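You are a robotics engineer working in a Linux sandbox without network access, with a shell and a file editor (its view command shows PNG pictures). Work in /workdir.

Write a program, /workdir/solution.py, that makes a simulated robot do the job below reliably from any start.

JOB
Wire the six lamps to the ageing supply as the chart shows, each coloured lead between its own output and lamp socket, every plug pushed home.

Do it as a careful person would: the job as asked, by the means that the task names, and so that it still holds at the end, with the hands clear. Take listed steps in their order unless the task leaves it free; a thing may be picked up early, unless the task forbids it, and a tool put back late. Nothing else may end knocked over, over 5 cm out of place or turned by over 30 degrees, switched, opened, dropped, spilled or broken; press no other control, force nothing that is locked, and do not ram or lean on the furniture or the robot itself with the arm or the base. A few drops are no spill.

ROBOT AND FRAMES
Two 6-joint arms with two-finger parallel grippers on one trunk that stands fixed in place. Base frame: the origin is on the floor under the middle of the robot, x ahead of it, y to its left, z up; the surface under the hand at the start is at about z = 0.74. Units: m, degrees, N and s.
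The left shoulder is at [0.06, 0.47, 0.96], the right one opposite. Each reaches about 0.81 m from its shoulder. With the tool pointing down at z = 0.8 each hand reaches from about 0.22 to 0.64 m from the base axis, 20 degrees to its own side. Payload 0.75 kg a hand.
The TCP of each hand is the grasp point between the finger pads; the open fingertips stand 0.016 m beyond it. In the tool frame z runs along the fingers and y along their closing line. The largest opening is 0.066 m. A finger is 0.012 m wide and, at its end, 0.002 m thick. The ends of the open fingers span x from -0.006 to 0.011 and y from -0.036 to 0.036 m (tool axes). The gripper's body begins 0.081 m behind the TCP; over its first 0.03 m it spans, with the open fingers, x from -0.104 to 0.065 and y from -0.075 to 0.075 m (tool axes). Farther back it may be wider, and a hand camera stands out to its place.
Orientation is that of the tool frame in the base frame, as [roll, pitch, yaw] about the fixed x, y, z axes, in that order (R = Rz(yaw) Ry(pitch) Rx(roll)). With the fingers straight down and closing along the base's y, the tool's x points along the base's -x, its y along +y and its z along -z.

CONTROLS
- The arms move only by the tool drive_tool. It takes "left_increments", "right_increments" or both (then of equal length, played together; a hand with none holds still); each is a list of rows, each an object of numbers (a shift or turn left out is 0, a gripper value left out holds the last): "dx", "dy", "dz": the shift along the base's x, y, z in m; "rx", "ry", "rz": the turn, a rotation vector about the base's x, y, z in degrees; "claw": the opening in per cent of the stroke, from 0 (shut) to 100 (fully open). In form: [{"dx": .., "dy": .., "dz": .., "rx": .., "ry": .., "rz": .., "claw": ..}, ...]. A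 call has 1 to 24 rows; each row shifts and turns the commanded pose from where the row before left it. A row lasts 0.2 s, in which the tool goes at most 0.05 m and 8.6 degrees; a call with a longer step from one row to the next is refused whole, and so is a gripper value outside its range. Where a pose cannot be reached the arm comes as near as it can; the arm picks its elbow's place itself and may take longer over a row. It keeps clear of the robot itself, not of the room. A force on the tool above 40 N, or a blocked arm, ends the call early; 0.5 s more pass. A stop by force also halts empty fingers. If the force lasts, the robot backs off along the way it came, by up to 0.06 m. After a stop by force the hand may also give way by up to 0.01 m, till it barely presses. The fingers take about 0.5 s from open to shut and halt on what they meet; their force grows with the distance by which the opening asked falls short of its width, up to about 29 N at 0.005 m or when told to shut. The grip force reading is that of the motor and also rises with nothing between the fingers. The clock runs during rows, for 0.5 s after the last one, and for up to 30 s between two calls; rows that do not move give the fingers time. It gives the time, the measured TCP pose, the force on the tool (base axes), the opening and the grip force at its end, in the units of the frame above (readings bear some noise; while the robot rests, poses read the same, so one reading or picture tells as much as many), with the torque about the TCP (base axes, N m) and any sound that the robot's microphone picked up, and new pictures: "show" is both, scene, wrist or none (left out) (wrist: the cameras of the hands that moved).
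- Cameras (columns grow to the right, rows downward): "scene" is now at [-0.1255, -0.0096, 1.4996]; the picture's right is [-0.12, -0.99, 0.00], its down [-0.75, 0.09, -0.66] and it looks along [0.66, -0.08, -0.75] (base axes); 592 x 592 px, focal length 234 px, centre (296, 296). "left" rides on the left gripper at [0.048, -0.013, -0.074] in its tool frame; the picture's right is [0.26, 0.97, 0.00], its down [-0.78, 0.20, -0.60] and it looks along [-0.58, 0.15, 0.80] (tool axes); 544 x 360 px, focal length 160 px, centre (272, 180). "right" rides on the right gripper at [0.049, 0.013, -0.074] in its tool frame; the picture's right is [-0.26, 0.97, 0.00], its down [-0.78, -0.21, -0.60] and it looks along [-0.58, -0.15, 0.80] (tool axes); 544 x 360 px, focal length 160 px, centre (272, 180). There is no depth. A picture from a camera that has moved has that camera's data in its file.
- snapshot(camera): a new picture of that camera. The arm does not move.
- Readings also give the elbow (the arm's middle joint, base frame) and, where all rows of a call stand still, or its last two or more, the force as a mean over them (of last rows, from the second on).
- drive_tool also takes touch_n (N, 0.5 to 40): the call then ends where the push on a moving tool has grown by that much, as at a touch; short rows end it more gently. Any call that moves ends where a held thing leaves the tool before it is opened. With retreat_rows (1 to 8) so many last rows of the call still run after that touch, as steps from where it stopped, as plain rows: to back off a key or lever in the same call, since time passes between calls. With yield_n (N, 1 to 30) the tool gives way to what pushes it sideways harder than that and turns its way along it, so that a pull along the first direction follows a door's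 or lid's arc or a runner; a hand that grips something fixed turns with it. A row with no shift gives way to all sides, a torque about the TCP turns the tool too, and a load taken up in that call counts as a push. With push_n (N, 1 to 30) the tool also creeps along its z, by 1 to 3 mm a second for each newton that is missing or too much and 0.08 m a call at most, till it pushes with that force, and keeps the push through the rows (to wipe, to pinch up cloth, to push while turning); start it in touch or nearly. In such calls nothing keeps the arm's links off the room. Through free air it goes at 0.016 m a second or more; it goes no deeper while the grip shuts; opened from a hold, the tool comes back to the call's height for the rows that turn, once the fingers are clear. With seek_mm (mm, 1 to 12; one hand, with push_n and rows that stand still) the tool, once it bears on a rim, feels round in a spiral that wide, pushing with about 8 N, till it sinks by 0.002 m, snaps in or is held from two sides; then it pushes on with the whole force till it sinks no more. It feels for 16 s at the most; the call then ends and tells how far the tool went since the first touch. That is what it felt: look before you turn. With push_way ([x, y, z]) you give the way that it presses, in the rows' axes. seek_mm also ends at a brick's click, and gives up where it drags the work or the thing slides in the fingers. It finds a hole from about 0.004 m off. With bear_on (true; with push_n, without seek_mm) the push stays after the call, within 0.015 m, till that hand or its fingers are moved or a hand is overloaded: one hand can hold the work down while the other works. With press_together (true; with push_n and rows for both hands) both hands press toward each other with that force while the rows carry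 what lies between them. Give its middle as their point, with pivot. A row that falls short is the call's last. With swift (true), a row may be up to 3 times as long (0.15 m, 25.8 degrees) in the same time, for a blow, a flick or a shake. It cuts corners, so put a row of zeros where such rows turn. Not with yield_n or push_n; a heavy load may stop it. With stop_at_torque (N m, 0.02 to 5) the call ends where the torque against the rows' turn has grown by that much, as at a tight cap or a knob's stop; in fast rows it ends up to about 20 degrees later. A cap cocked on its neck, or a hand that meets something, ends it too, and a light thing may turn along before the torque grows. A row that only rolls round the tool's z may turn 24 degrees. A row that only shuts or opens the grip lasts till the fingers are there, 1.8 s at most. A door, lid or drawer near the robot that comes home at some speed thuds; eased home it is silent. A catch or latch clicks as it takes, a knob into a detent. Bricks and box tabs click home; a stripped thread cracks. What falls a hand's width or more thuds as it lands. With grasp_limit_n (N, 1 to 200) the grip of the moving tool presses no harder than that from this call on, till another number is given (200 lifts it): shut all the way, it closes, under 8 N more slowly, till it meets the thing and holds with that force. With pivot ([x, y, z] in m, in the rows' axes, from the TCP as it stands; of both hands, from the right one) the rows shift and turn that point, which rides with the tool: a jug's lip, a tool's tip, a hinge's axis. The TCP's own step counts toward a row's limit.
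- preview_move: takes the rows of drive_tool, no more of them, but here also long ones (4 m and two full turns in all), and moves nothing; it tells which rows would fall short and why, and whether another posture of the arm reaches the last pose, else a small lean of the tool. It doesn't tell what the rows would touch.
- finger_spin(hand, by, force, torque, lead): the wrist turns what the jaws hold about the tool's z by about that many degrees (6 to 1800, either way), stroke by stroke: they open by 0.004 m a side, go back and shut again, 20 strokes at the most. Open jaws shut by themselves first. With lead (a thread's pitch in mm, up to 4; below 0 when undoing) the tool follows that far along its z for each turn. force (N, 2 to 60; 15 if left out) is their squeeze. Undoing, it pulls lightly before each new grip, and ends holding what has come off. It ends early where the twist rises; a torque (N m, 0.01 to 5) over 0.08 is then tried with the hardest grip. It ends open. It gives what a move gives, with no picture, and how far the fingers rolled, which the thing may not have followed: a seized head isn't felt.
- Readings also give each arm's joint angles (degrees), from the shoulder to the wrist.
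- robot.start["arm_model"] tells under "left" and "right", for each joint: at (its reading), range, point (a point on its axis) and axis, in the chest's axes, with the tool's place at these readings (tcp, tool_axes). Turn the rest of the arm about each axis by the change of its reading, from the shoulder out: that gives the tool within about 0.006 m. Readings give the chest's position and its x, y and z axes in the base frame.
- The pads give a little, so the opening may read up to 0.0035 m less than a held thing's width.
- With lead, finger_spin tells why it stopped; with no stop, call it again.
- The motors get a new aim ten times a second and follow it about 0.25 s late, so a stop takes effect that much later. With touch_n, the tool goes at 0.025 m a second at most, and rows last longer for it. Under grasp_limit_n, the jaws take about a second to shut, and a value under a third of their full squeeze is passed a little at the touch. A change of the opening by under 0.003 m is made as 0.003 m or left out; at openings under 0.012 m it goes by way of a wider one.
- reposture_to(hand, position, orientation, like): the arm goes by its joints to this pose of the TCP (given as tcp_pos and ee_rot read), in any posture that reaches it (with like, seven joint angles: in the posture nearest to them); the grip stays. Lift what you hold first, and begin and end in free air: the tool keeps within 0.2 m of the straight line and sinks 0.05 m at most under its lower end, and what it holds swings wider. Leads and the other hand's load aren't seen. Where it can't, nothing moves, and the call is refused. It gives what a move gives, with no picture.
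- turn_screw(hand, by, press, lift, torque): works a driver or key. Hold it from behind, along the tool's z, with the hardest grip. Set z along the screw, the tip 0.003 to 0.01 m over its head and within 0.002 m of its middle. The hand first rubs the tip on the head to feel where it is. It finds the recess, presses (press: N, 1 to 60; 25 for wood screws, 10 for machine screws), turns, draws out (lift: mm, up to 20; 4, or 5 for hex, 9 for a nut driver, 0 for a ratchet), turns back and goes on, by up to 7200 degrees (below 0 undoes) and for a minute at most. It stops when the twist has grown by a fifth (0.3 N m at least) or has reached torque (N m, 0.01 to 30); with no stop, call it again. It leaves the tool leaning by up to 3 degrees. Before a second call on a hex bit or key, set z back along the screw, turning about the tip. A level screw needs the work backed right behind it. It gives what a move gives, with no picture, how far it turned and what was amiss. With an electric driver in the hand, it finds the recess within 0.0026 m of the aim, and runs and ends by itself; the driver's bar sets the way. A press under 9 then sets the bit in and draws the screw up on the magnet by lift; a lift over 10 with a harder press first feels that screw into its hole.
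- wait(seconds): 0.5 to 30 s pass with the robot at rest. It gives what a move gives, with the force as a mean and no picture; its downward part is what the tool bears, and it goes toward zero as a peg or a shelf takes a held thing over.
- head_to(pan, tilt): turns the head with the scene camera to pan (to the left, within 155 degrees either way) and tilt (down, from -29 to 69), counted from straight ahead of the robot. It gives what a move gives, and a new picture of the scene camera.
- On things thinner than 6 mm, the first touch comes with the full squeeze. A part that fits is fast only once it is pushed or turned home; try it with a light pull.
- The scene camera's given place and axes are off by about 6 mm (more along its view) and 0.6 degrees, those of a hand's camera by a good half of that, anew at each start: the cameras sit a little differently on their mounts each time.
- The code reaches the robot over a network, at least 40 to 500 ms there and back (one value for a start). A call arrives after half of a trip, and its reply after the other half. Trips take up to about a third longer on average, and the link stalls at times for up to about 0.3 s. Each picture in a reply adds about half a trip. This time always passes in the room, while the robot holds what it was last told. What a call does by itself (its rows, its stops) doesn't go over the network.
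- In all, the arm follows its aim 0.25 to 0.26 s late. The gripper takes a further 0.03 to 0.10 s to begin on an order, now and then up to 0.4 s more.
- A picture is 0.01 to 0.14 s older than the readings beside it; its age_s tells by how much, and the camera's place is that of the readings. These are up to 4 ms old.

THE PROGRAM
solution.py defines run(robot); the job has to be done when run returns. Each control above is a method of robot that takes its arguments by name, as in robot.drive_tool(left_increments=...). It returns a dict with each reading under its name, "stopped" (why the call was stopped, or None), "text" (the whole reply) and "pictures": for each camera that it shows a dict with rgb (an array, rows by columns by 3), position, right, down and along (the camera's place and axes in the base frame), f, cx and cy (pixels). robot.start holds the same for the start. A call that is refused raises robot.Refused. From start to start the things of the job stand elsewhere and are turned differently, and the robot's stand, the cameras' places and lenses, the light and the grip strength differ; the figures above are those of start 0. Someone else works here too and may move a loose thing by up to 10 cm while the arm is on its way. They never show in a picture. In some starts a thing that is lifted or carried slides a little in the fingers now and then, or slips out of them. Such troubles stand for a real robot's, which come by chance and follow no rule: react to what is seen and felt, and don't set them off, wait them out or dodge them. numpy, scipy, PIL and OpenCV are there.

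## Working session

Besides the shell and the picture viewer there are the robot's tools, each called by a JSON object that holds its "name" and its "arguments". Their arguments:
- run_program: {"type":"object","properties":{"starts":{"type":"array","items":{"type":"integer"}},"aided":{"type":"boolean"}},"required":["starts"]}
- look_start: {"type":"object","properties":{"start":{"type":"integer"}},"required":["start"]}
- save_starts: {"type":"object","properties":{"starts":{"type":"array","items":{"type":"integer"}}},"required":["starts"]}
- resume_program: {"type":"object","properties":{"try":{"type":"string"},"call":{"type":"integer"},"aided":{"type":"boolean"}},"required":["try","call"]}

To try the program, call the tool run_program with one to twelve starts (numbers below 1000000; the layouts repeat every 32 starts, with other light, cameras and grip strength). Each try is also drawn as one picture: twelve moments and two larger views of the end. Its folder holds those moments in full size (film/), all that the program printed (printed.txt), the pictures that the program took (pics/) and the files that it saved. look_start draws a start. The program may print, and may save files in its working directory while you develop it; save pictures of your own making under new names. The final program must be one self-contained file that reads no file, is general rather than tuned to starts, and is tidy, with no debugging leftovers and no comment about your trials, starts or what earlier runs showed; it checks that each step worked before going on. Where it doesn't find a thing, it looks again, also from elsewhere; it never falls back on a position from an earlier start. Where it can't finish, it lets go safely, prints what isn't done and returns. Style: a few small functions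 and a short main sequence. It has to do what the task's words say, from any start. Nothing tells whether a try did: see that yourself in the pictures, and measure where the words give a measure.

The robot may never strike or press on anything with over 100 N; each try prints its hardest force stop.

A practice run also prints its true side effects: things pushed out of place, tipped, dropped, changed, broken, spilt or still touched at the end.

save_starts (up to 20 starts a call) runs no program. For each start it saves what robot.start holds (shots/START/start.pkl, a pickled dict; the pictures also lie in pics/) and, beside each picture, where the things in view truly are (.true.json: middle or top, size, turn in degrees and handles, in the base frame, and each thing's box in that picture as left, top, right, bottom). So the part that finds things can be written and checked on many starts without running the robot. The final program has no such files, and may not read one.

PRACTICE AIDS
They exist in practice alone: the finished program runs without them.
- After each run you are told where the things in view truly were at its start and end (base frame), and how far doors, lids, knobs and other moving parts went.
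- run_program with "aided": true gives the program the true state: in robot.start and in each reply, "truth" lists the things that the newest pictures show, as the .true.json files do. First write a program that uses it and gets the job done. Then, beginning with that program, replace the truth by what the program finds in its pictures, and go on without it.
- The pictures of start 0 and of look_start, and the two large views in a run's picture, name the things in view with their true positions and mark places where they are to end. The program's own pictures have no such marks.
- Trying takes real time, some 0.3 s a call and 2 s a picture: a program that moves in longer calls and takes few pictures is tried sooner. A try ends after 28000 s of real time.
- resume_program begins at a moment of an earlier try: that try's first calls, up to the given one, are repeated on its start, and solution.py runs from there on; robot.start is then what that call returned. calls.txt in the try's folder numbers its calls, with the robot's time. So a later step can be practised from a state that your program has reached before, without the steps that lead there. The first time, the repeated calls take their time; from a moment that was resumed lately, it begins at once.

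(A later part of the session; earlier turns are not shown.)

View /tmp/a.png

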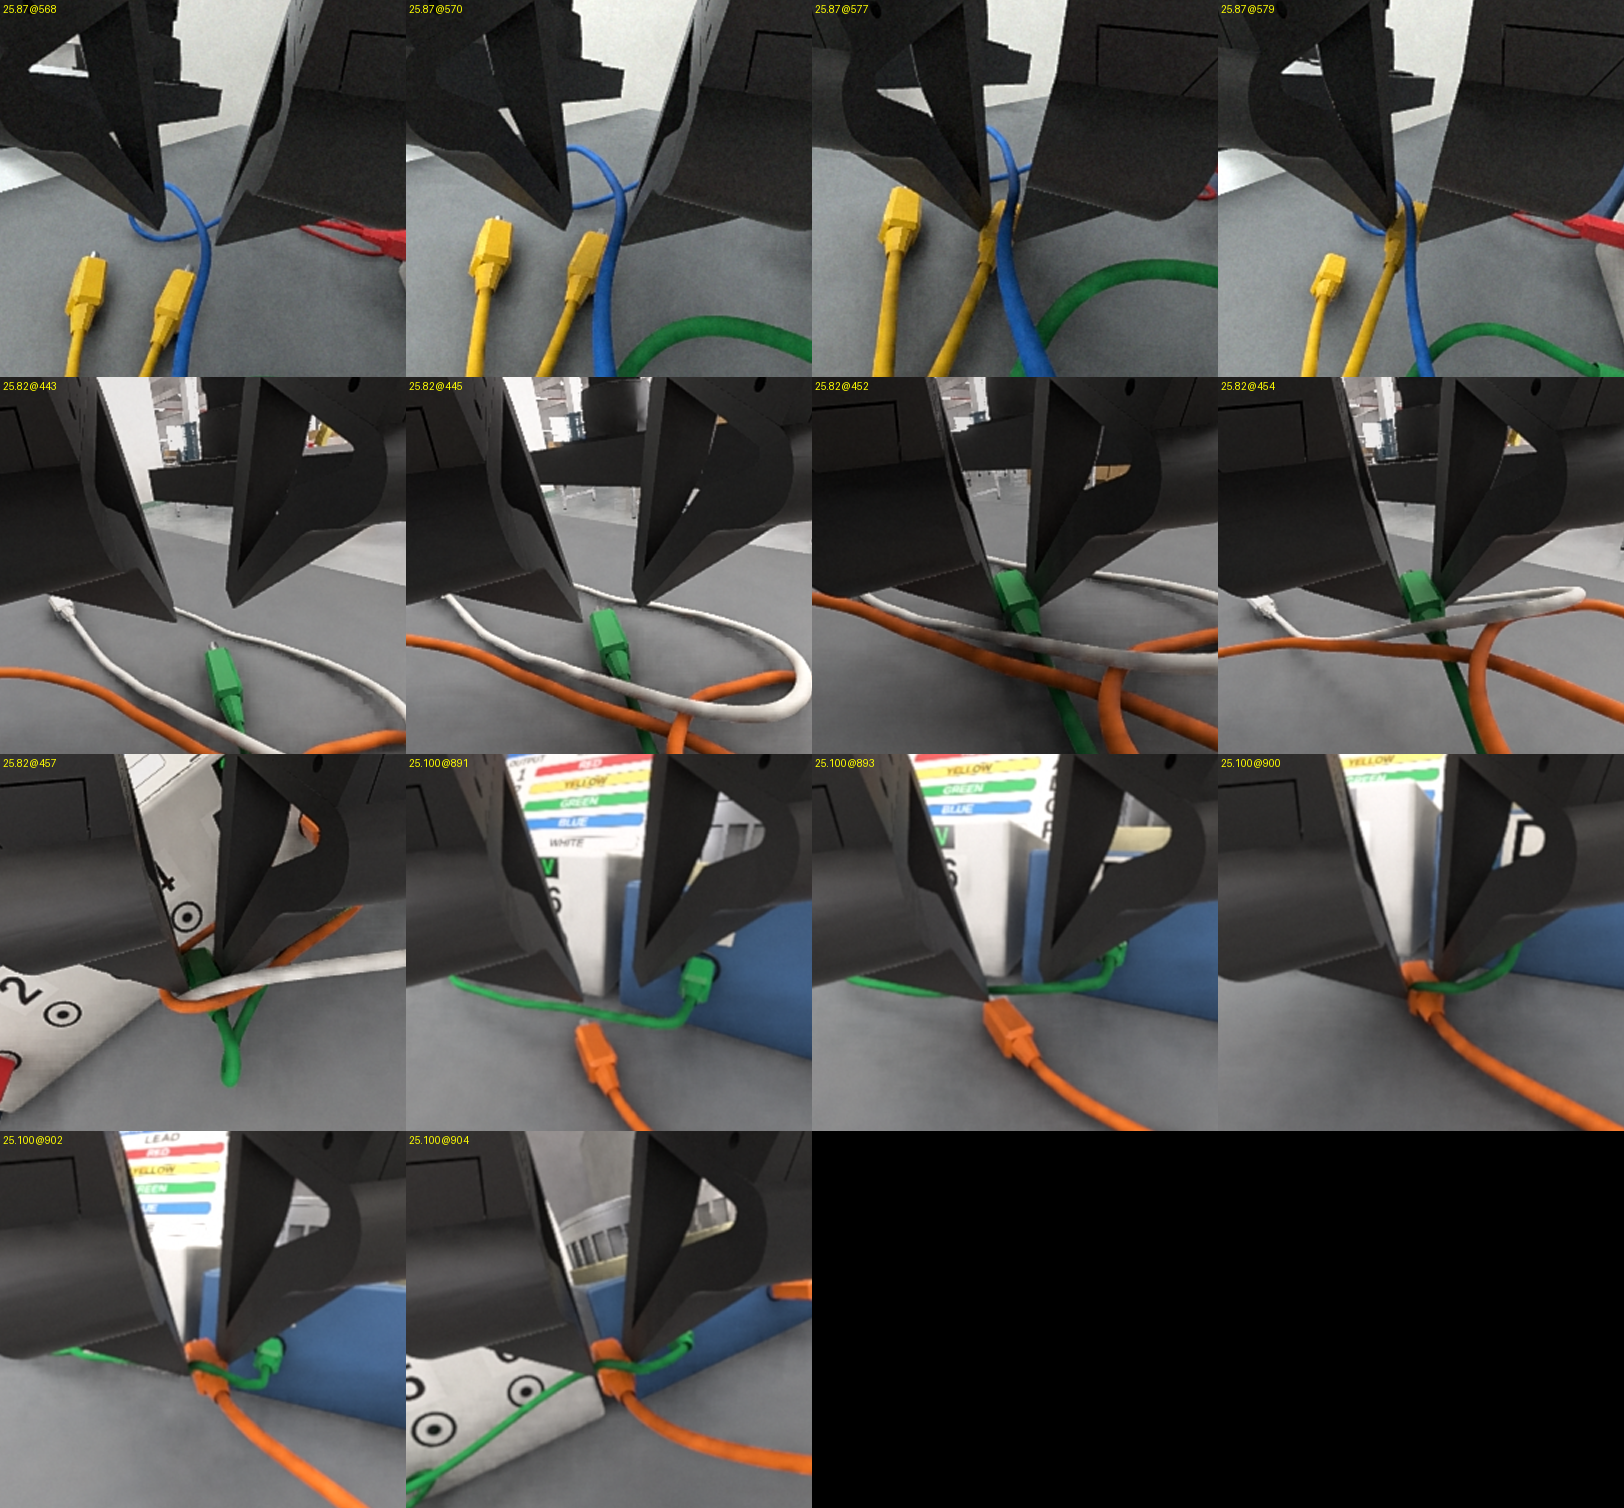

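```bash
cd /workdir && cp -r src src_v7 2>/dev/null; wc -l src/*.py && cat build.sh && cat src/10_geom.py src/20_view.py
```

```text
   89 src/10_geom.py
  192 src/20_view.py
  121 src/25_plug.py
   64 src/27_chart.py
  309 src/30_arm.py
   94 src/40_cell.py
  180 src/50_see.py
   77 src/60_grip.py
  208 src/70_handle.py
  130 src/80_tug.py
  158 src/90_job.py
 1622 total
#!/bin/bash
# usage: build.sh [experiment file]  (dev build with logging)
cd /workdir; cat src/*.py $1 dev/hook.py > solution.py; python3 -c "import ast;ast.parse(open('solution.py').read())"
"""Wire six lamps to the ageing supply.

All places are in the station's frame: the origin lies on the bench under the middle of the
supply's front, x points into the supply, y to the left and z up. Lengths are in metres.
"""
import contextlib
import functools
import itertools

import cv2
import numpy as np
from scipy.ndimage import gaussian_filter1d
from scipy.optimize import linear_sum_assignment
from scipy.spatial.transform import Rotation

MM = 0.001
BENCH_Z = 0.74
OPENING = 24 * MM
CABLE_Z = 2.5 * MM
SOCKET_Z = 40 * MM
SOCKET_Y = dict(zip("123456ABCDEF", MM * np.array(
    [125, 75, 25, -25, -75, -125, 414.4, 320.2, 226.1, -226.1, -320.2, -414.4])))
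OUTER_LAMPS = "AF"


class Trouble(Exception):
    """A step did not work; the caller may look again and retry."""


# ---------------------------------------------------------------- geometry

def rotation(vector):
    return cv2.Rodrigues(np.array(vector, float))[0]


def rotvec(matrix):
    return Rotation.from_matrix(matrix).as_rotvec()


def frame(place=(0, 0, 0), turn=np.eye(3)):
    pose = np.eye(4)
    pose[:3, :3], pose[:3, 3] = turn, place
    return pose


def turned(axis, degrees):
    return frame(turn=rotation(np.eye(3)["xyz".index(axis)] * np.radians(degrees)))


def apply(pose, points):
    return np.asarray(points) @ pose[:3, :3].T + pose[:3, 3]


def nudged(pose, step):
    """The pose shifted by step[:3] and turned about its own origin by step[3:]."""
    return frame(pose[:3, 3] + step[:3], rotation(step[3:]) @ pose[:3, :3])


def gap(pose, goal):
    """The step that nudges pose onto goal."""
    return np.r_[goal[:3, 3] - pose[:3, 3], rotvec(goal[:3, :3] @ pose[:3, :3].T)]


def shifted(pose, x=0.0, y=0.0, z=0.0):
    return frame((x, y, z)) @ pose


def slopes(function, size):
    """Numerical derivative at zero, with the argument's index last."""
    base = function(np.zeros(size))
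    return np.stack([(function(step) - base) / 1e-5 for step in 1e-5 * np.eye(size)], -1)


def spread(shift, turn, about=np.eye(4)):
    """Covariance of a pose from its deviations in mm and degrees along the axes of about."""
    carry = np.kron(np.eye(2), about[:3, :3])
    carry[:3, 3:] = np.cross(about[:3, 3], about[:3, :3].T).T
    return carry @ np.diag(np.r_[np.ones(3) * shift * MM, np.radians(np.ones(3) * turn)] ** 2) @ carry.T


def unit(vectors):
    return vectors / (np.linalg.norm(vectors, axis=-1, keepdims=True) + 1e-12)


def tool_pose(place, heading=0.0, tilt=0.0, lean=0.0):
    """Fingers down, tilted towards the heading and leant about it."""
    return (frame(place) @ turned("z", heading) @ turned("x", lean) @ turned("y", -tilt)
            @ frame(turn=np.diag([-1.0, 1.0, -1.0])))


# ---------------------------------------------------------------- pictures

class View:
    """A picture and the pose of its camera."""

    def __init__(self, picture, pose=None):
        self.rgb = picture["rgb"].astype(np.float32)
        self.focal = picture["f"]
        self.centre = np.array([picture["cx"], picture["cy"]])
        axes = np.array([picture["right"], picture["down"], picture["along"]]).T
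        self.stated = frame(picture["position"], Rotation.from_matrix(axes).as_matrix())
        self.pose = self.stated if pose is None else pose
        self.hidden = np.zeros(self.rgb.shape[:2], np.float32)

    def project(self, points, pose=None):
        pose = self.pose if pose is None else pose
        local = (points - pose[:3, 3]) @ pose[:3, :3]
        return self.centre + self.focal * local[..., :2] / np.maximum(local[..., 2:], 0.005)

    def clear(self, pixels):
        """Which pixels lie in the picture and beside the fingers."""
        return sample(self.hidden, pixels[None], outside=1)[0] < 0.01


def sample(image, pixels, outside=0, how=cv2.INTER_LINEAR):
    maps = np.clip(pixels - 0.5, -100, 2000).astype(np.float32)
    return cv2.remap(image, maps[..., 0], maps[..., 1], how, borderValue=(outside,) * 3)


def edge_normals(view, points, outward):
    """Pixels of edge points and the edges' normals there; outward is (tangent, side)."""
    pixels = view.project(points)
    tangent = unit(view.project(points + 1e-4 * outward[0]) - pixels)
    normal = tangent[:, ::-1] * [-1, 1]
    side = view.project(points + 1e-4 * outward[1]) - pixels
    return pixels, normal * np.sign((normal * side).sum(1))[:, None]


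def find_edges(image, pixels, normals, reach, kind="rise"):
    """Search along the normals for a "rise" in brightness, for any "change", or for a dark "line".

    Returns the pixels found and the strength there, 0 where there is no peak."""
    steps = np.arange(-reach - 3, reach + 3.01, 0.25)
    path = pixels[:, None] + normals[:, None] * steps[:, None]
    beside = normals[:, None, ::-1] * [-0.8, 0.8]
    profile = sum(sample(image, path + k * beside, how=cv2.INTER_CUBIC) for k in (-1, 0, 1)) / 3
    if kind == "line":
        response = 24 * gaussian_filter1d(profile, 3.5, axis=1, order=2)
    else:
        response = 4 * gaussian_filter1d(profile, 2.5, axis=1, order=1)
    if kind == "change":
        response = np.abs(response)
    left, mid, right = response[:, 11:-13], response[:, 12:-12], response[:, 13:-11]
    steps = steps[12:-12]
    peaks = np.where((mid > left) & (mid >= right), mid, 0)
    best = (peaks * np.exp(-0.5 * (steps / reach) ** 2)).argmax(1)
    at = np.arange(len(pixels)), best
    bend = np.minimum(left[at] - 2 * mid[at] + right[at], -1e-6)
    offset = steps[best] + 0.125 * np.clip((left[at] - right[at]) / bend, -1, 1)
    return pixels + normals * offset[:, None], peaks[at]


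def robust_step(misses, slope, offset, covariance, scale, noise=0.5):
    """Least squares on pixel misses with outliers damped and a prior centred on -offset."""
    prior = np.linalg.inv(covariance)
    step = np.zeros(len(prior))
    for _ in range(8):
        weight = 1 / (1 + ((misses + slope @ step) / scale) ** 2) ** 2 / noise ** 2
        information = slope.T @ (slope * weight[:, None]) + prior
        step = -np.linalg.solve(information, slope.T @ (weight * misses) + prior @ offset)
    return step, np.linalg.inv(information)


# ---------------------------------------------------------------- the station's front

def front_edges():
    """Edge points on the front: place, way towards the brighter side, and whether on a ring."""
    rows = []

    def line(a, b, bright, count, x=0.0):
        for t in (np.arange(count) + 0.5) / count:
            rows.append((x, *(np.array(a) * (1 - t) + np.array(b) * t), 0, *bright, 0))

    def label(y0, y1, z0, z1, inward, count):
        line((y0 + 3, z0), (y1 - 3, z0), (0, inward), count, -0.4)
        line((y0 + 3, z1), (y1 - 3, z1), (0, -inward), count, -0.4)
        line((y0, z0 + 3), (y0, z1 - 3), (inward, 0), 4, -0.4)
        line((y1, z0 + 3), (y1, z1 - 3), (-inward, 0), 4, -0.4)

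    for name, y in SOCKET_Y.items():
        for angle in np.arange(20) * np.pi / 10:
            c, s = np.cos(angle), np.sin(angle)
            rows.append((0, y / MM + 9.3 * c, SOCKET_Z / MM + 9.3 * s, 0, c, s, 1))
        if name.isalpha():
            label(y / MM - 13.35, y / MM + 13.35, 55.75, 82.45, 1, 4)
    label(-29.5, 139.6, 84.85, 97.5, -1, 24)
    label(-129.45, -80.6, 84.5, 97.7, -1, 6)
    line((-158, 3), (158, 3), (0, 1), 40)
    for side in (1, -1):
        line((185 * side, 1.9), (456 * side, 1.9), (0, -1), 32)
        line((461.2 * side, 10), (461.2 * side, 82), (side, 0), 8)
    rows = np.array(rows)
    return rows[:, :3] * MM, rows[:, 3:6], rows[:, 6] > 0


FRONT_POINTS, FRONT_SIDES, FRONT_RINGS = front_edges()


def fit_front(view, covariance, centre, reaches, use=True):
    """Refine view.pose on the front's edges. Returns its covariance, and for each
    edge point whether it should show and whether it was found."""
    tangents = np.cross(FRONT_SIDES, [1, 0, 0])
    for reach in reaches:
        pixels, normals = edge_normals(view, FRONT_POINTS, (tangents, FRONT_SIDES))
        steps, rises = find_edges(view.rgb[..., 0].copy(), pixels, normals, reach)
        lines, depths = find_edges(view.rgb[..., 2].copy(), pixels, normals, reach, "line")
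        found = np.where(FRONT_RINGS[:, None], lines, steps)
        shows = use & view.clear(pixels + 2 * normals) & view.clear(pixels - 2 * normals)
        seen = shows & (np.where(FRONT_RINGS, depths, rises) > 5)

        def misses(step):
            return ((view.project(FRONT_POINTS, nudged(view.pose, step)) - found) * normals).sum(1)

        step, left = robust_step(misses(np.zeros(6))[seen], slopes(misses, 6)[seen],
                                 gap(centre, view.pose), covariance, reach / 3, noise=1.0)
        view.pose = nudged(view.pose, step)
    return left, shows, seen & (np.abs(misses(np.zeros(6))) < 0.7)


def find_rings(view):
    """Pixels of the socket rings, and whether each lies on a blue rack."""
    y, z = np.meshgrid(np.arange(-0.54, 0.54, MM), np.arange(-0.03, 0.11, MM))
    pixels = view.project(np.stack([0 * y, y, z], -1))
    front = sample(view.rgb, pixels, how=cv2.INTER_CUBIC)
    r = np.hypot(*np.mgrid[-13:14, -13:14]).astype(np.float32)
    score = np.max([cv2.matchTemplate(
        front[..., 2], -np.maximum(np.exp(-(r - size) ** 2 / 4), 1.3 * np.exp(-r ** 2 / 11.5)),
        cv2.TM_CCOEFF_NORMED) for size in (8.3, 9.3, 10.4)], 0)
    peaks = tuple(np.argwhere((score > 0.55) & (score == cv2.dilate(score, np.ones((21, 21))))).T + 13)
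    colour = cv2.blur(front, (21, 21))[peaks]
    return pixels[peaks], colour[:, 2] > 1.35 * colour[:, 0]


def match_rings(view, covariance):
    """Set view.pose roughly by the pairing of rings with sockets that explains most of them."""
    rings, blue = find_rings(view)
    sockets = np.array([(0, y, SOCKET_Z) for y in SOCKET_Y.values()])
    pixels = view.project(sockets)
    slope = slopes(lambda step: view.project(sockets, nudged(view.pose, step)), 6)
    prior = np.linalg.inv(covariance)
    pairs = [(i, k) for i in range(len(rings)) for k in range(12)
             if blue[i] == (k > 5) and np.linalg.norm(rings[i] - pixels[k]) < 80]
    best = (0, np.zeros(6))
    for chosen in itertools.combinations(pairs, 2):
        if chosen[0][0] == chosen[1][0] or chosen[0][1] == chosen[1][1]:
            continue
        for within in (12, 6, 4):
            a = np.vstack([slope[k] for _, k in chosen])
            b = np.concatenate([rings[i] - pixels[k] for i, k in chosen])
            step = np.linalg.solve(a.T @ a + prior, a.T @ b)
            moved = pixels + slope @ step
            chosen = [(i, k) for i, k in pairs if np.linalg.norm(rings[i] - moved[k]) < within] or chosen
        best = max(best, (len(chosen) - 0.1 * step @ prior @ step, step), key=lambda b: b[0])
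    view.pose = nudged(view.pose, best[1])


def locate_station(view):
    """The station's pose in the base frame; sets the scene view's pose in its frame."""
    red, _, blue = np.moveaxis(cv2.GaussianBlur(view.rgb, (0, 0), 0.8), -1, 0)
    blueness = np.clip((blue - red) / (blue + red + 10) * 5 - 0.5, 0, 1)
    rack = np.linspace(0.19, 0.45, 12)
    probes = [(0, side * y, z, weight) for side in (1, -1) for y, z, weight in
              [(y, 0.01, 1) for y in rack] + [(y, -0.012, -1) for y in rack] +
              [(y, z, w) for y, w in ((0.155, -1), (0.19, 1), (0.45, 1), (0.475, -1)) for z in (0.02, 0.04, 0.06)]]
    probes = np.array(probes)
    x, y = (a.ravel() for a in np.meshgrid(np.arange(0.4, 0.72, 0.005), np.arange(-0.25, 0.25, 0.005)))
    places = np.c_[x, y, 0 * x + BENCH_Z]
    options = []
    for yaw in np.arange(-12, 12.1, 1.0):
        points = places[:, None] + apply(turned("z", yaw), probes[:, :3])
        score = sample(blueness, view.project(points, view.stated)) @ probes[:, 3]
        options.append((score.max() - 0.05 * abs(yaw), tuple(places[score.argmax()]), yaw))
    score, place, yaw = max(options)
    if score < 15:
        raise Trouble("the lamp racks were not found")
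    station = frame(place) @ turned("z", yaw)
    view.pose = np.linalg.inv(station) @ view.stated
    fit_front(view, spread((15, 15, 5), (0.6, 0.6, 1.5)), view.pose,
              (2, 2, 1.5, 1.5, 1), ~FRONT_RINGS)
    return station
```

```bash
cd /workdir && cat src/25_plug.py src/27_chart.py src/30_arm.py
```

```text
# ---------------------------------------------------------------- plugs

HUES = {"red": 0, "orange": 23.5, "yellow": 48, "green": 136, "blue": -147, "white": None}
PIN = 10 * MM
LYING_Z = 6.5 * MM
PLUG_WIDTHS = (10 * MM, 18.5 * MM)  # openings that can mean a held plug
PLUG_PARTS = [  # body and cone; the pin starts at the origin and runs along x
    MM * np.array([(x, u * a, v * b) for x, half, cut in ((0, 4.65, 1.2), (-1.75, 6.4, 2), (-25.4, 6.4, 2), (-27.2, 4.65, 1.2))
                   for u in (1, -1) for v in (1, -1) for a, b in ((half, half - cut), (half - cut, half))]),
    MM * np.array([(x, r * np.cos(a), r * np.sin(a)) for x, r in ((-27.2, 4.9), (-37.1, 3))
                   for a in (np.arange(8) + 0.5) * np.pi / 4])]
PLUG_PROBES = np.array(  # along the plug, across the line of sight (mm), weight
    [(x, y, 1 / 9) for x in (-5, -13, -21) for y in (-3.5, 0, 3.5)] + [(x, 0, 0.1) for x in (-32, -41, -48)] +
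    [(x, y, -1 / 10) for x in (-5, -13, -21) for y in (-12, 12)] + [(-43, y, -0.15) for y in (-8, 8)] +
    [(x, y, -0.15) for x, y in ((11, -4), (11, 4), (16, 0), (21, 0))])


@functools.lru_cache(maxsize=32)
def colourness(view, colour, strict=False):
    """How strongly each pixel has a lead's colour: about 1 on a plug and 0 on the bench."""
    x, y = np.meshgrid(np.arange(-0.26, 0, 0.005), np.arange(-0.55, 0.55, 0.005))
    bench = sample(view.rgb, view.project(np.stack([x, y, 0 * x], -1))).reshape(-1, 3)
    bench = bench[bench.min(1) > 60]
    rgb = view.rgb / (np.median(bench, 0) if len(bench) > 20 else 130)
    red, green, blue = np.moveaxis(rgb, -1, 0)
    chroma = red - (green + blue) / 2 + 0.866j * (green - blue)
    if HUES[colour] is None:
        amount = (rgb.mean(-1) - 1.05) / 0.6 - np.abs(chroma)
    else:
        chroma = chroma * np.exp(-1j * np.radians(HUES[colour])) / (0.7 if colour == "green" else 1)
        width = np.radians(13 if 0 <= HUES[colour] < 60 else 30)
        amount = chroma.real * (np.exp(-(np.angle(chroma) / width) ** 4) if strict else 1)
    return (np.clip(amount, 0, 1) if strict else amount).astype(np.float32)


def lying(x, y, heading):
    return frame((x, y, LYING_Z)) @ turned("z", heading)


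def heading_of(plug):
    return np.degrees(np.arctan2(plug[1, 0], plug[0, 0]))


def pitch_of(plug):
    return -np.degrees(np.arcsin(plug[2, 0]))


def middle_of(plug):
    return apply(plug, (-13 * MM, 0, 0))


def search_plugs(view, colour, count=4):
    """Likely poses of plugs that lie on the bench, each with a score, the best first."""
    amount = colourness(view, colour, strict=True) * (1 - view.hidden)
    x, y = np.meshgrid(np.arange(-0.31, -0.004, 2 * MM), np.arange(-0.62, 0.62, 2 * MM))
    places = np.stack([x, y, 0 * x + LYING_Z], -1)
    thick = cv2.blur(sample(amount, view.project(places)), (5, 5))
    places = places[thick > max(0.3, np.sort(thick.ravel())[-3000])]
    if not len(places):
        return []
    scores, headings = [], np.arange(-180, 180, 7.5)
    for heading in headings:
        axis = turned("z", heading)[:3, 0]
        across = unit(np.cross(places - view.pose[:3, 3], axis))
        probes = places[:, None] + MM * ((PLUG_PROBES[:, :1] + 13) * axis + PLUG_PROBES[:, 1:2] * across[:, None])
        scores.append(sample(amount, view.project(probes)) @ PLUG_PROBES[:, 2])
    best, headings = np.max(scores, 0), headings[np.argmax(scores, 0)]
    found = []
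    while len(found) < count and best.max() > 0.3:
        k = best.argmax()
        plug = lying(*places[k, :2], headings[k]) @ frame((13 * MM, 0, 0))
        found.append((best[k], plug))
        along, beside, _ = apply(np.linalg.inv(plug), places).T
        best[(np.abs(along + 20 * MM) < 30 * MM) & (np.abs(beside) < 11 * MM)] = 0
    return found


def plug_outline(view, plug):
    """Points on a plug's outline, in its own frame, and the inward normals in the picture."""
    corners = [view.project(apply(plug, part)).astype(np.float32) for part in PLUG_PARTS]
    hulls = [cv2.convexHull(pixels, returnPoints=False)[:, 0] for pixels in corners]
    points, normals = [np.zeros((0, 3))], [np.zeros((0, 2))]
    for k, (part, pixels, hull) in enumerate(zip(PLUG_PARTS, corners, hulls)):
        other = corners[1 - k][hulls[1 - k]]
        for a, b in zip(hull, np.roll(hull, -1)):
            edge = pixels[b] - pixels[a]
            normal = unit(edge[::-1] * [1, -1])
            count = min(round(np.linalg.norm(edge) / 1.5), 40)
            for t in (np.arange(count) + 0.5) / max(count, 1):
                if cv2.pointPolygonTest(other, (pixels[a] + t * edge).tolist(), True) < -1.5:
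                    points.append([part[a] + t * (part[b] - part[a])])
                    normals.append([normal * np.sign(normal @ (pixels.mean(0) - pixels[a]))])
    return np.vstack(points), np.vstack(normals)


def fit_plug(view, colour, plug, covariance, reaches=(4, 3, 2, 1.5)):
    """Refine a plug's pose on its outline; the covariance is in the plug's own axes.

    Returns the pose and the share of the visible outline that was found."""
    amount, start = 100 * colourness(view, colour), plug
    kind = "change" if colour == "white" and plug[2, 3] > 0.02 else "rise"
    glow = 0.5 if colour == "white" else 0.25  # pixels by which blur widens a bright thing
    for reach in reaches:
        points, normals = plug_outline(view, plug)
        pixels = view.project(apply(plug, points))
        shows = view.clear(pixels - 2 * normals) & view.clear(pixels) if len(points) else np.zeros(0, bool)
        if shows.sum() < 15:
            return plug, 0.0
        found, rises = find_edges(amount, pixels, normals, reach, kind)
        seen = shows & (rises > 8)

        def misses(step):
            return ((view.project(apply(plug @ nudged(np.eye(4), step), points)) - found) * normals).sum(1) - glow

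        step, _ = robust_step(misses(np.zeros(6))[seen], slopes(misses, 6)[seen],
                              gap(np.eye(4), np.linalg.inv(start) @ plug), covariance, reach / 2.5)
        plug = plug @ nudged(np.eye(4), step)
    share = (seen & (np.abs(misses(np.zeros(6))) < 0.8)).sum() / shows.sum()
    note("fit", dict(colour=colour, pose=view.pose, plug=plug, start=start, share=share, ))  #DEV
    return plug, share


# ---------------------------------------------------------------- the chart

CHART_PLANE = frame((0.15, 0, 0.08)) @ turned("y", 25)
CHART_ROWS = 90 + 37 * np.arange(6)  # middles of the rows, in mm below the top of the template


def flat_chart(view):
    """The chart seen square on at a millimetre a pixel, found by its heading and its colour bars."""
    template = np.zeros((300, 440), np.float32)
    template[10:46, 18:422] = 1
    for row in CHART_ROWS:
        template[row - 10:row + 10, 108:332] = 1
    options = []
    for scale in np.arange(0.88, 1.13, 0.02):
        y, z = np.meshgrid(np.arange(320, -320, -1) * scale * MM, np.arange(380, -90, -1) * scale * MM)
        flat = sample(view.rgb, view.project(apply(CHART_PLANE, np.stack([0 * y, y, z], -1))), how=cv2.INTER_CUBIC)
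        match = cv2.matchTemplate(np.ptp(flat, axis=-1), template, cv2.TM_CCOEFF_NORMED)
        _, score, _, (left, top) = cv2.minMaxLoc(match)
        options.append((score, flat[top:top + 300, left:left + 440]))
    score, flat = max(options, key=lambda option: option[0])
    say("chart match", score)  #DEV
    if score < 0.5:
        raise Trouble("the chart was not found")
    return flat


def glyph_likeness(patch, glyph):
    """How well a patch of the chart shows this letter or digit."""
    drawn = cv2.putText(np.zeros((110, 110), np.uint8), glyph, (15, 95), cv2.FONT_HERSHEY_SIMPLEX, 3.6, 255, 11)
    left, top, width, height = cv2.boundingRect(drawn)
    scores = []
    for wide, high in itertools.product((0.29, 0.32, 0.35), (24, 26, 28)):
        size = round(width * wide), high
        template = cv2.resize(drawn[top:top + height, left:left + width], size, interpolation=cv2.INTER_AREA)
        template = cv2.GaussianBlur(np.pad(template, (((34 - high) // 2,) * 2, ((36 - size[0]) // 2,) * 2)), (0, 0), 1.8)
        scores.append(cv2.matchTemplate(-patch.mean(-1), template.astype(np.float32), cv2.TM_CCOEFF_NORMED).max())
    return max(scores)


def bar_likeness(patch, colour):
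    """How well a patch of the chart shows a bar of this colour."""
    red, green, blue = np.median(patch[18:30, np.r_[115:165, 275:325]], (0, 1)) / np.median(patch[:, 30:50], (0, 1))
    chroma = red - (green + blue) / 2 + 0.866j * (green - blue)
    if HUES[colour] is None:
        return 1 - 2 * abs(chroma)
    return np.exp(-(np.angle(chroma * np.exp(-1j * np.radians(HUES[colour]))) / 0.5) ** 2) * min(4 * abs(chroma), 1)


def read_chart(view):
    """For each colour its output and its lamp."""
    flat = flat_chart(view)
    rows = [flat[row - 24:row + 24] for row in CHART_ROWS]
    columns = []
    for likeness, span, names in ((bar_likeness, np.s_[:], list(HUES)), (glyph_likeness, np.s_[46:98], "123456"),
                                  (glyph_likeness, np.s_[341:393], "ABCDEF")):
        scores = np.array([[likeness(row[:, span], name) for name in names] for row in rows])
        chosen = linear_sum_assignment(scores, maximize=True)
        note("chart", scores)  #DEV
        if scores[chosen].min() < 0.5:
            raise Trouble("the chart could not be read")
        columns.append([names[k] for k in chosen[1]])
    return {colour: output + lamp for colour, output, lamp in zip(*columns)}

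# ---------------------------------------------------------------- fingers

FINGER_EDGES = MM * np.array([[(6.8, 0.2, 17.2), (-1.7, 0.0, 16.9)], [(-1.7, 0.0, 16.9), (-13.1, 3.3, -14.1)],
                              [(7.8, 2.1, 17.5), (14.0, 16.0, -13.7)]])
FINGER_HULLS = [MM * np.array(hull) for hull in (
    [(6.8, 0, 17.2), (-1.7, 0, 17), (7.8, 2.1, 17.5), (-28, 6.8, -34.5), (-29, 8, -58), (14, 5, -14),
     (12.5, 16, -14), (20, 6.5, -44), (15, 30, -37.5)],
    [(12.5, 6.5, -19), (15.5, 5, -24), (22, 6, -36.5), (11, 18, -18), (14, 20, -24), (21, 24, -36), (25, 31, -44)],
    [(24, 10, -42), (24, 28.5, -50), (19, 22.5, -83.5), (24.5, 20.5, -70.5), (-14.5, 7, -70), (-21, 8, -56.5)])]


def on_finger(points, side, opening):
    return points * [1, side, 1] + [0, side * opening / 2, 0]


def finger_mask(view, mount, opening, sides=(1, -1)):
    mask = np.zeros(view.rgb.shape[:2], np.uint8)
    for side, hull in itertools.product(sides, FINGER_HULLS):
        pixels = view.project(on_finger(hull, side, opening), mount) - 0.5
        cv2.fillConvexPoly(mask, cv2.convexHull(np.round(pixels * 8).astype(np.int32)), 1, shift=3)
    return mask.astype(np.float32)


def fit_mount(view, opening):
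    """Shift view.pose, the camera's pose on the tool, till the fingertips lie where they show."""
    rows = []
    for side, (edge, count) in itertools.product((1, -1), zip(FINGER_EDGES, (4, 10, 10))):
        a, b = on_finger(edge, side, opening)
        for t in np.linspace(0.25, 0.75 if count < 10 else 1, count):
            point = a + t * (b - a)
            rows.append((point, unit(b - a), unit(point - on_finger(np.array([4, 2, 0]) * MM, side, opening))))
    points, *outward = np.moveaxis(np.array(rows), 1, 0)
    grey = view.rgb.max(-1)
    soft = np.minimum(cv2.GaussianBlur(grey, (0, 0), 1), 110)
    pixels, normals = edge_normals(view, points, outward)
    span = np.arange(-14, 14.1) * MM
    shifts = np.stack(np.meshgrid(span, span, span[::2]), -1).reshape(-1, 3) @ view.pose[:3, :3].T
    moved = view.project(points - shifts[:, None])
    contrast = sample(soft, moved + 1.5 * normals) - sample(soft, moved - 1.5 * normals)
    view.pose = shifted(view.pose, *shifts[contrast.sum(1).argmax()])
    for reach in (3, 2, 1.5):
        pixels, normals = edge_normals(view, points, outward)
        found, rises = find_edges(grey, pixels, normals, reach)

        def misses(step):
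            return ((view.project(points - step) - found) * normals).sum(1)[rises > 8]

        step, _ = robust_step(misses(np.zeros(3)), slopes(misses, 3), np.zeros(3), np.eye(3) * 1e-4, reach / 3)
        view.pose = shifted(view.pose, *step)
    return (np.abs(misses(step * 0)) < 0.8).sum() > 0.7 * len(points)


# ---------------------------------------------------------------- room to move

def skeleton(sections):
    """Points along the edges of a solid given by its sections (z, x0, x1, y0, y1) in mm."""
    corners = np.array([[(x0, y0, z), (x1, y0, z), (x1, y1, z), (x0, y1, z)] for z, x0, x1, y0, y1 in sections])
    t = np.linspace(0, 1, 6)[:, None, None, None]
    along = corners[:-1] * t + corners[1:] * (1 - t)
    around = corners * t + np.roll(corners, 1, 1) * (1 - t)
    return MM * np.vstack([along.reshape(-1, 3), around.reshape(-1, 3)])


FINGER = skeleton([(17.3, -2, 7.8, 0, 2), (-14, -15, 14, 3, 16), (-44, -29, 25, 6, 31), (-81, -21, 25, 7, 25)])
HAND = np.vstack([skeleton([(z, *spans) for z in heights]) for heights, spans in (
    ((-81, -111), (-30, 30, -75, 75)), ((-81, -125), (-104, -30, -22, 22)),
    ((-70, -105), (35, 65, -30, 30)), ((-111, -230), (-35, 35, -45, 45)))])
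FIXTURES = MM * np.array(  # supply, racks, lamps and what stands behind them
    [[(0, -165, 0), (200, 165, 107)], [(0, -461, 0), (200, 461, 90)], [(9, 180, 0), (200, 461, 136)],
     [(9, -461, 0), (200, -180, 136)], [(110, -900, 0), (400, 900, 400)]])
DECK_EDGE = (0.193, 0.826)  # x and z, in the base frame, that keep the hand off the robot's own deck


def fingers_at(opening):
    return np.vstack([on_finger(FINGER, side, opening) for side in (1, -1)])


def clearance(tool, opening, plugged=()):
    """The gripper's distance from the fixtures and the plugged plugs, and its body's from the bench."""
    plugs = [[(-0.045, SOCKET_Y[name] - 0.007, 0.032), (0, SOCKET_Y[name] + 0.007, 0.047)] for name in plugged]
    boxes = np.concatenate([FIXTURES, np.reshape(plugs, (-1, 2, 3))])
    points = apply(tool, np.vstack([HAND, fingers_at(opening)]))
    outside = np.maximum(np.maximum(boxes[:, :1] - points, points - boxes[:, 1:]), 0)
    return min(np.linalg.norm(outside, axis=-1).min(), points[:len(HAND), 2].min() - 0.012)


# ---------------------------------------------------------------- arms

JOINTS = [0, 1, 3, 4, 5, 6]
ROW_KEYS = ("dx", "dy", "dz", "rx", "ry", "rz")
FULL_OPENING = 66 * MM
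STIFFNESS = np.array([60, 290, 250, 35, 110, 30])  # N m per radian
FRICTION = np.radians([0.11, 0.62, 0.34, 0.26, 0.28, 0.25])  # by how much a joint trails its aim


def rows_for(step, stride=0.045):
    step = np.r_[step[:3], np.degrees(step[3:])]
    count = int(max(np.linalg.norm(step[:3]) / stride, np.linalg.norm(step[3:]) / 8)) + 1
    return [dict(zip(ROW_KEYS, (step / count).tolist()))] * count


class Arm:
    """One arm: its kinematics, a running calibration against the station, and its moves.

    The calibration is a Kalman filter over the joints' zero errors (6), the base's pose (6),
    the camera's turn on its mount (3) and a local rest error (6) that fades as the hand travels.
    """
    REST_ERROR = spread(0.7, 0.15)

    def __init__(self, robot, name, reply):
        self.robot, self.name = robot, name
        self.side = 1 if name == "left" else -1
        model, chest = robot.start["arm_model"][name], np.array(robot.start["chest position"])
        self.zero = np.radians(np.array(model["at"])[JOINTS])
        self.limits = np.radians(np.array(model["range"])[JOINTS]).T
        self.pivots = np.array(model["point"])[JOINTS] + chest
        self.axes = unit(np.array(model["axis"])[JOINTS])
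        self.tcp = frame(model["tcp"] + chest, Rotation.from_matrix(np.array(model["tool_axes"]).T).as_matrix())
        self.base = frame((0, 0, -BENCH_Z))
        self.errors = np.zeros(21)
        self.doubt = np.diag(np.r_[np.radians([1, 1, 1, 2.5, 2.5, 2.5]) ** 2, np.diag(spread(
            (15, 15, 3), (0.2, 0.2, 0.7))), np.radians([0.35] * 3) ** 2, np.diag(self.REST_ERROR)])
        self.lag, self.heard = np.zeros(6), ""
        self.read(reply)
        self.mount = np.linalg.inv(self.chain(self.q)[0]) @ View(robot.start["pictures"][name]).stated
        self.fixed_at = self.pose

    def chain(self, q):
        """The tool's pose in the base frame at these joint angles, and its Jacobian."""
        pose, pivots, axes = np.eye(4), [], []
        for pivot, axis, angle in zip(self.pivots, self.axes, q - self.zero):
            pivots.append(apply(pose, pivot))
            axes.append(pose[:3, :3] @ axis)
            turn = rotation(axis * angle)
            pose = pose @ frame(pivot - turn @ pivot, turn)
        pose = pose @ self.tcp
        return pose, np.c_[np.cross(axes, pose[:3, 3] - np.array(pivots)), axes].T

    def solve(self, goal, q):
        """Joint angles near q that put the chain at goal, and by how much they miss."""
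        for _ in range(40):
            pose, jacobian = self.chain(q)
            miss = gap(pose, goal)
            if np.abs(miss).max() < 1e-5:
                break
            step = np.linalg.solve(jacobian.T @ jacobian + 1e-5 * np.eye(6), jacobian.T @ miss)
            q = np.clip(q + step * min(1, 0.4 / np.abs(step).max()), *self.limits)
        return q, np.abs(miss).max()

    def true_pose(self, q, errors=None):
        errors = self.errors if errors is None else errors
        return nudged(nudged(self.base, errors[6:12]) @ self.chain(q + errors[:6])[0], errors[15:])

    def joints_for(self, goal, near):
        base = nudged(self.base, self.errors[6:12])
        q, miss = self.solve(np.linalg.inv(base) @ nudged(goal, -self.errors[15:]), near + self.errors[:6])
        return q - self.errors[:6], miss

    def reach(self, goal):
        """Joint angles that put the tool at goal with some range to spare, or None."""
        local = np.linalg.inv(nudged(self.base, self.errors[6:12])) @ goal
        wrist = apply(local, (0, 0, -0.2)) - self.pivots[1]
        if not 0.2 < np.linalg.norm(wrist) < 0.585:
            return None
        waist = -self.side * np.arctan2(wrist[1], wrist[0])
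        roll = np.angle(np.exp(1j * (waist + self.side * np.arctan2(-local[0, 1], local[1, 1]))))
        q, miss = self.joints_for(goal, np.array([waist, 0.1, 1.5, 0, 1.4, roll]))
        spare = min((q - self.limits[0]).min(), (self.limits[1] - q).min())
        if miss > 1e-4 or spare < 0.1 or q[4] < 0.3 or abs(q[3]) > 1.6:
            return None
        hand = np.vstack([apply(pose, np.vstack([HAND, fingers_at(OPENING)])) for pose in (local, self.chain(q)[0])])
        return q if (hand[:, ::2] > DECK_EDGE).any(1).all() else None

    @property
    def pose(self):
        return self.true_pose(self.q)

    @property
    def shoulder(self):
        return apply(self.base, self.pivots[1])

    def camera(self, errors=None):
        errors = self.errors if errors is None else errors
        return self.true_pose(self.q, errors) @ self.mount @ frame(turn=rotation(errors[12:15]))

    def read(self, reply):
        self.heard += reply.get("heard") or ""
        turn = Rotation.from_euler("xyz", reply[self.name + "_ee_rot"], degrees=True).as_matrix()
        q = np.radians(np.array(reply[self.name + "_joint angles"])[JOINTS])
        pose, jacobian = self.chain(q)
        weights = np.array([1e4] * 3 + [1e3] * 3)
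        a = jacobian * weights[:, None]
        miss = gap(pose, frame(reply[self.name + "_tcp_pos"], turn)) * weights
        self.q = q + np.linalg.solve(a.T @ a + 1e6 * np.eye(6), a.T @ miss)
        self.opening = reply[self.name + "_grip_width"]
        self.force = np.array(reply[self.name + "_contact_force"])

    def drive(self, rows, **options):
        reply = self.robot.drive_tool(**{self.name + "_increments": rows}, **options)
        self.read(reply)
        if reply["stopped"]:
            self.lag = np.zeros(6)
            raise Trouble(reply["stopped"])

    def path(self, start, goal, stride=0.03):
        """Joint angles from start to goal; the hand goes straight and turns as the joints would."""
        a, b = self.true_pose(start)[:3, 3], self.true_pose(goal)[:3, 3]
        count = int(max(np.linalg.norm(b - a) / stride, np.degrees(np.abs(goal - start).max()) / 7)) + 1
        qs = []
        for t in np.arange(1, count) / count:
            q = start + t * (goal - start)
            straight, miss = self.joints_for(frame(a + t * (b - a), self.true_pose(q)[:3, :3]), q)
            qs.append(straight if miss < 1e-3 else q)
        return qs + [goal]

    def follow(self, qs):
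        """Drive through joint angles, leading each joint by the lag that its friction causes."""
        start, lag, rows = self.q, self.lag, []
        aim = self.chain(start + lag)[0]
        for before, q in zip(qs, qs[1:]):
            lag = np.where(np.abs(q - before) > 1e-4, np.sign(q - before) * FRICTION, lag)
            step = gap(aim, self.chain(q + lag)[0])
            aim = nudged(aim, step)
            rows += rows_for(step)
        for k in range(0, len(rows), 24):
            self.drive(rows[k:k + 24])
        note("follow", (self.name, start, self.lag, qs[-1], lag, self.q, len(rows)))  #DEV
        stuck = (np.abs(self.q - start) < np.radians(0.06)) & (np.abs(qs[-1] - start) < np.radians(1.5))
        self.lag = np.clip(np.where(stuck, lag + qs[-1] - self.q, lag), -FRICTION, FRICTION)

    def move(self, *goals, stride=0.03):
        """Go straight through nearby poses."""
        qs = [self.q]
        for goal in goals:
            qs += self.path(qs[-1], self.joints_for(goal, qs[-1])[0], stride)
        self.follow(qs)

    def travel(self, goal, plugged=()):
        """Go to a pose, giving the fixtures as wide a berth as it takes."""
        end = self.reach(goal)
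        if end is None:
            raise Trouble(f"the {self.name} arm does not reach there")
        need = min(0.012, 0.7 * min(clearance(pose, self.opening, plugged) for pose in (self.pose, goal)))
        for back in (0, 0.03, 0.06, 0.1, 0.14):
            stops = [self.joints_for(shifted(self.true_pose(q), -back, 0, 0.6 * back), q)[0] for q in (self.q, end)]
            qs = [self.q]
            for stop in (stops if back else []) + [end]:
                qs += self.path(qs[-1], stop)
            if min(clearance(self.true_pose(q), self.opening, plugged) for q in qs) >= need:
                return self.follow(qs)
        raise Trouble(f"there is no free way for the {self.name} arm")

    def steer(self, lag, stride=0.015):
        """Set by how much the joints' aim lies ahead of where they stand."""
        aim = self.q + lag
        self.drive(rows_for(gap(self.chain(self.q + self.lag)[0], self.chain(aim)[0]), stride))
        self.lag = aim - self.q

    def nudge(self, step, force=0.0, point=np.zeros(3)):
        """Shift the aim by a small step, and on till the soft joints push a tool point along x with more force."""
        lever = np.cross(self.pose[:3, :3] @ point, [1, 0, 0])
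        load = np.kron(np.eye(2), self.base[:3, :3].T) @ np.r_[1, 0, 0, lever] * force
        change = self.joints_for(shifted(self.pose, *step), self.q)[0] - self.q
        self.steer(self.lag + change + self.chain(self.q)[1].T @ load / STIFFNESS, 0.005 if force else 0.015)

    def slacken(self):
        """Stop pressing, but do not pull."""
        self.steer(np.clip(self.lag, -0.7 * FRICTION, 0.7 * FRICTION))

    def creep(self, goal, axis, count, point=np.zeros(3)):
        """Bring a tool point to goal in even steps along an axis, halving the sideways error at each."""
        for left in range(count, 0, -1):
            self.nudge((goal - apply(self.pose, point)) * np.where(np.arange(3) == axis, 1 / left, 0.55))
            say('creep', (apply(self.pose, point) - goal) * 1000)  #DEV
        return goal - apply(self.pose, point)

    def grip(self, opening, force=200):
        self.drive([{"claw": 100 * opening / FULL_OPENING}, {}], grasp_limit_n=force)

    def look(self):
        view = View(self.robot.snapshot(camera=self.name)["pictures"][self.name], self.camera())
        view.hidden = finger_mask(view, np.linalg.inv(self.pose) @ view.pose, self.opening)
        return view

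    def calibrate(self, view):
        """Correct the calibration by the station's front in this picture; tells if it was seen."""
        travel = gap(self.fixed_at, self.pose)
        keep = np.exp(-np.linalg.norm(travel[:3]) / 0.15 - np.linalg.norm(travel[3:]) / 0.7)
        fade = np.r_[np.ones(15), np.full(6, keep)]
        self.errors, self.doubt = self.errors * fade, self.doubt * np.outer(fade, fade)
        self.doubt[15:, 15:] += (1 - keep ** 2) * self.REST_ERROR + spread(0.1, 0.02)
        self.fixed_at = self.pose
        view.pose = expected = self.camera()
        slope = slopes(lambda step: gap(expected, self.camera(self.errors + step)), 21)
        doubt = slope @ self.doubt @ slope.T
        lost = np.trace(doubt[:3, :3]) > (7 * MM) ** 2
        if lost:
            match_rings(view, doubt)
        left, shows, found = fit_front(view, doubt, expected, (5, 4, 3, 2, 1.5) if lost else (4, 3, 2, 1.5))
        good = found.sum() >= max(150 if lost else 25, 0.45 * shows.sum())
        note("calibrate", self, view, expected, shows, found, good)  #DEV
        if good:
            gain = self.doubt @ slope.T @ np.linalg.inv(doubt)
            self.errors = self.errors + gain @ gap(expected, view.pose)
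            self.doubt = self.doubt - gain @ (doubt - left) @ gain.T
        view.pose = self.camera()
        return good
```

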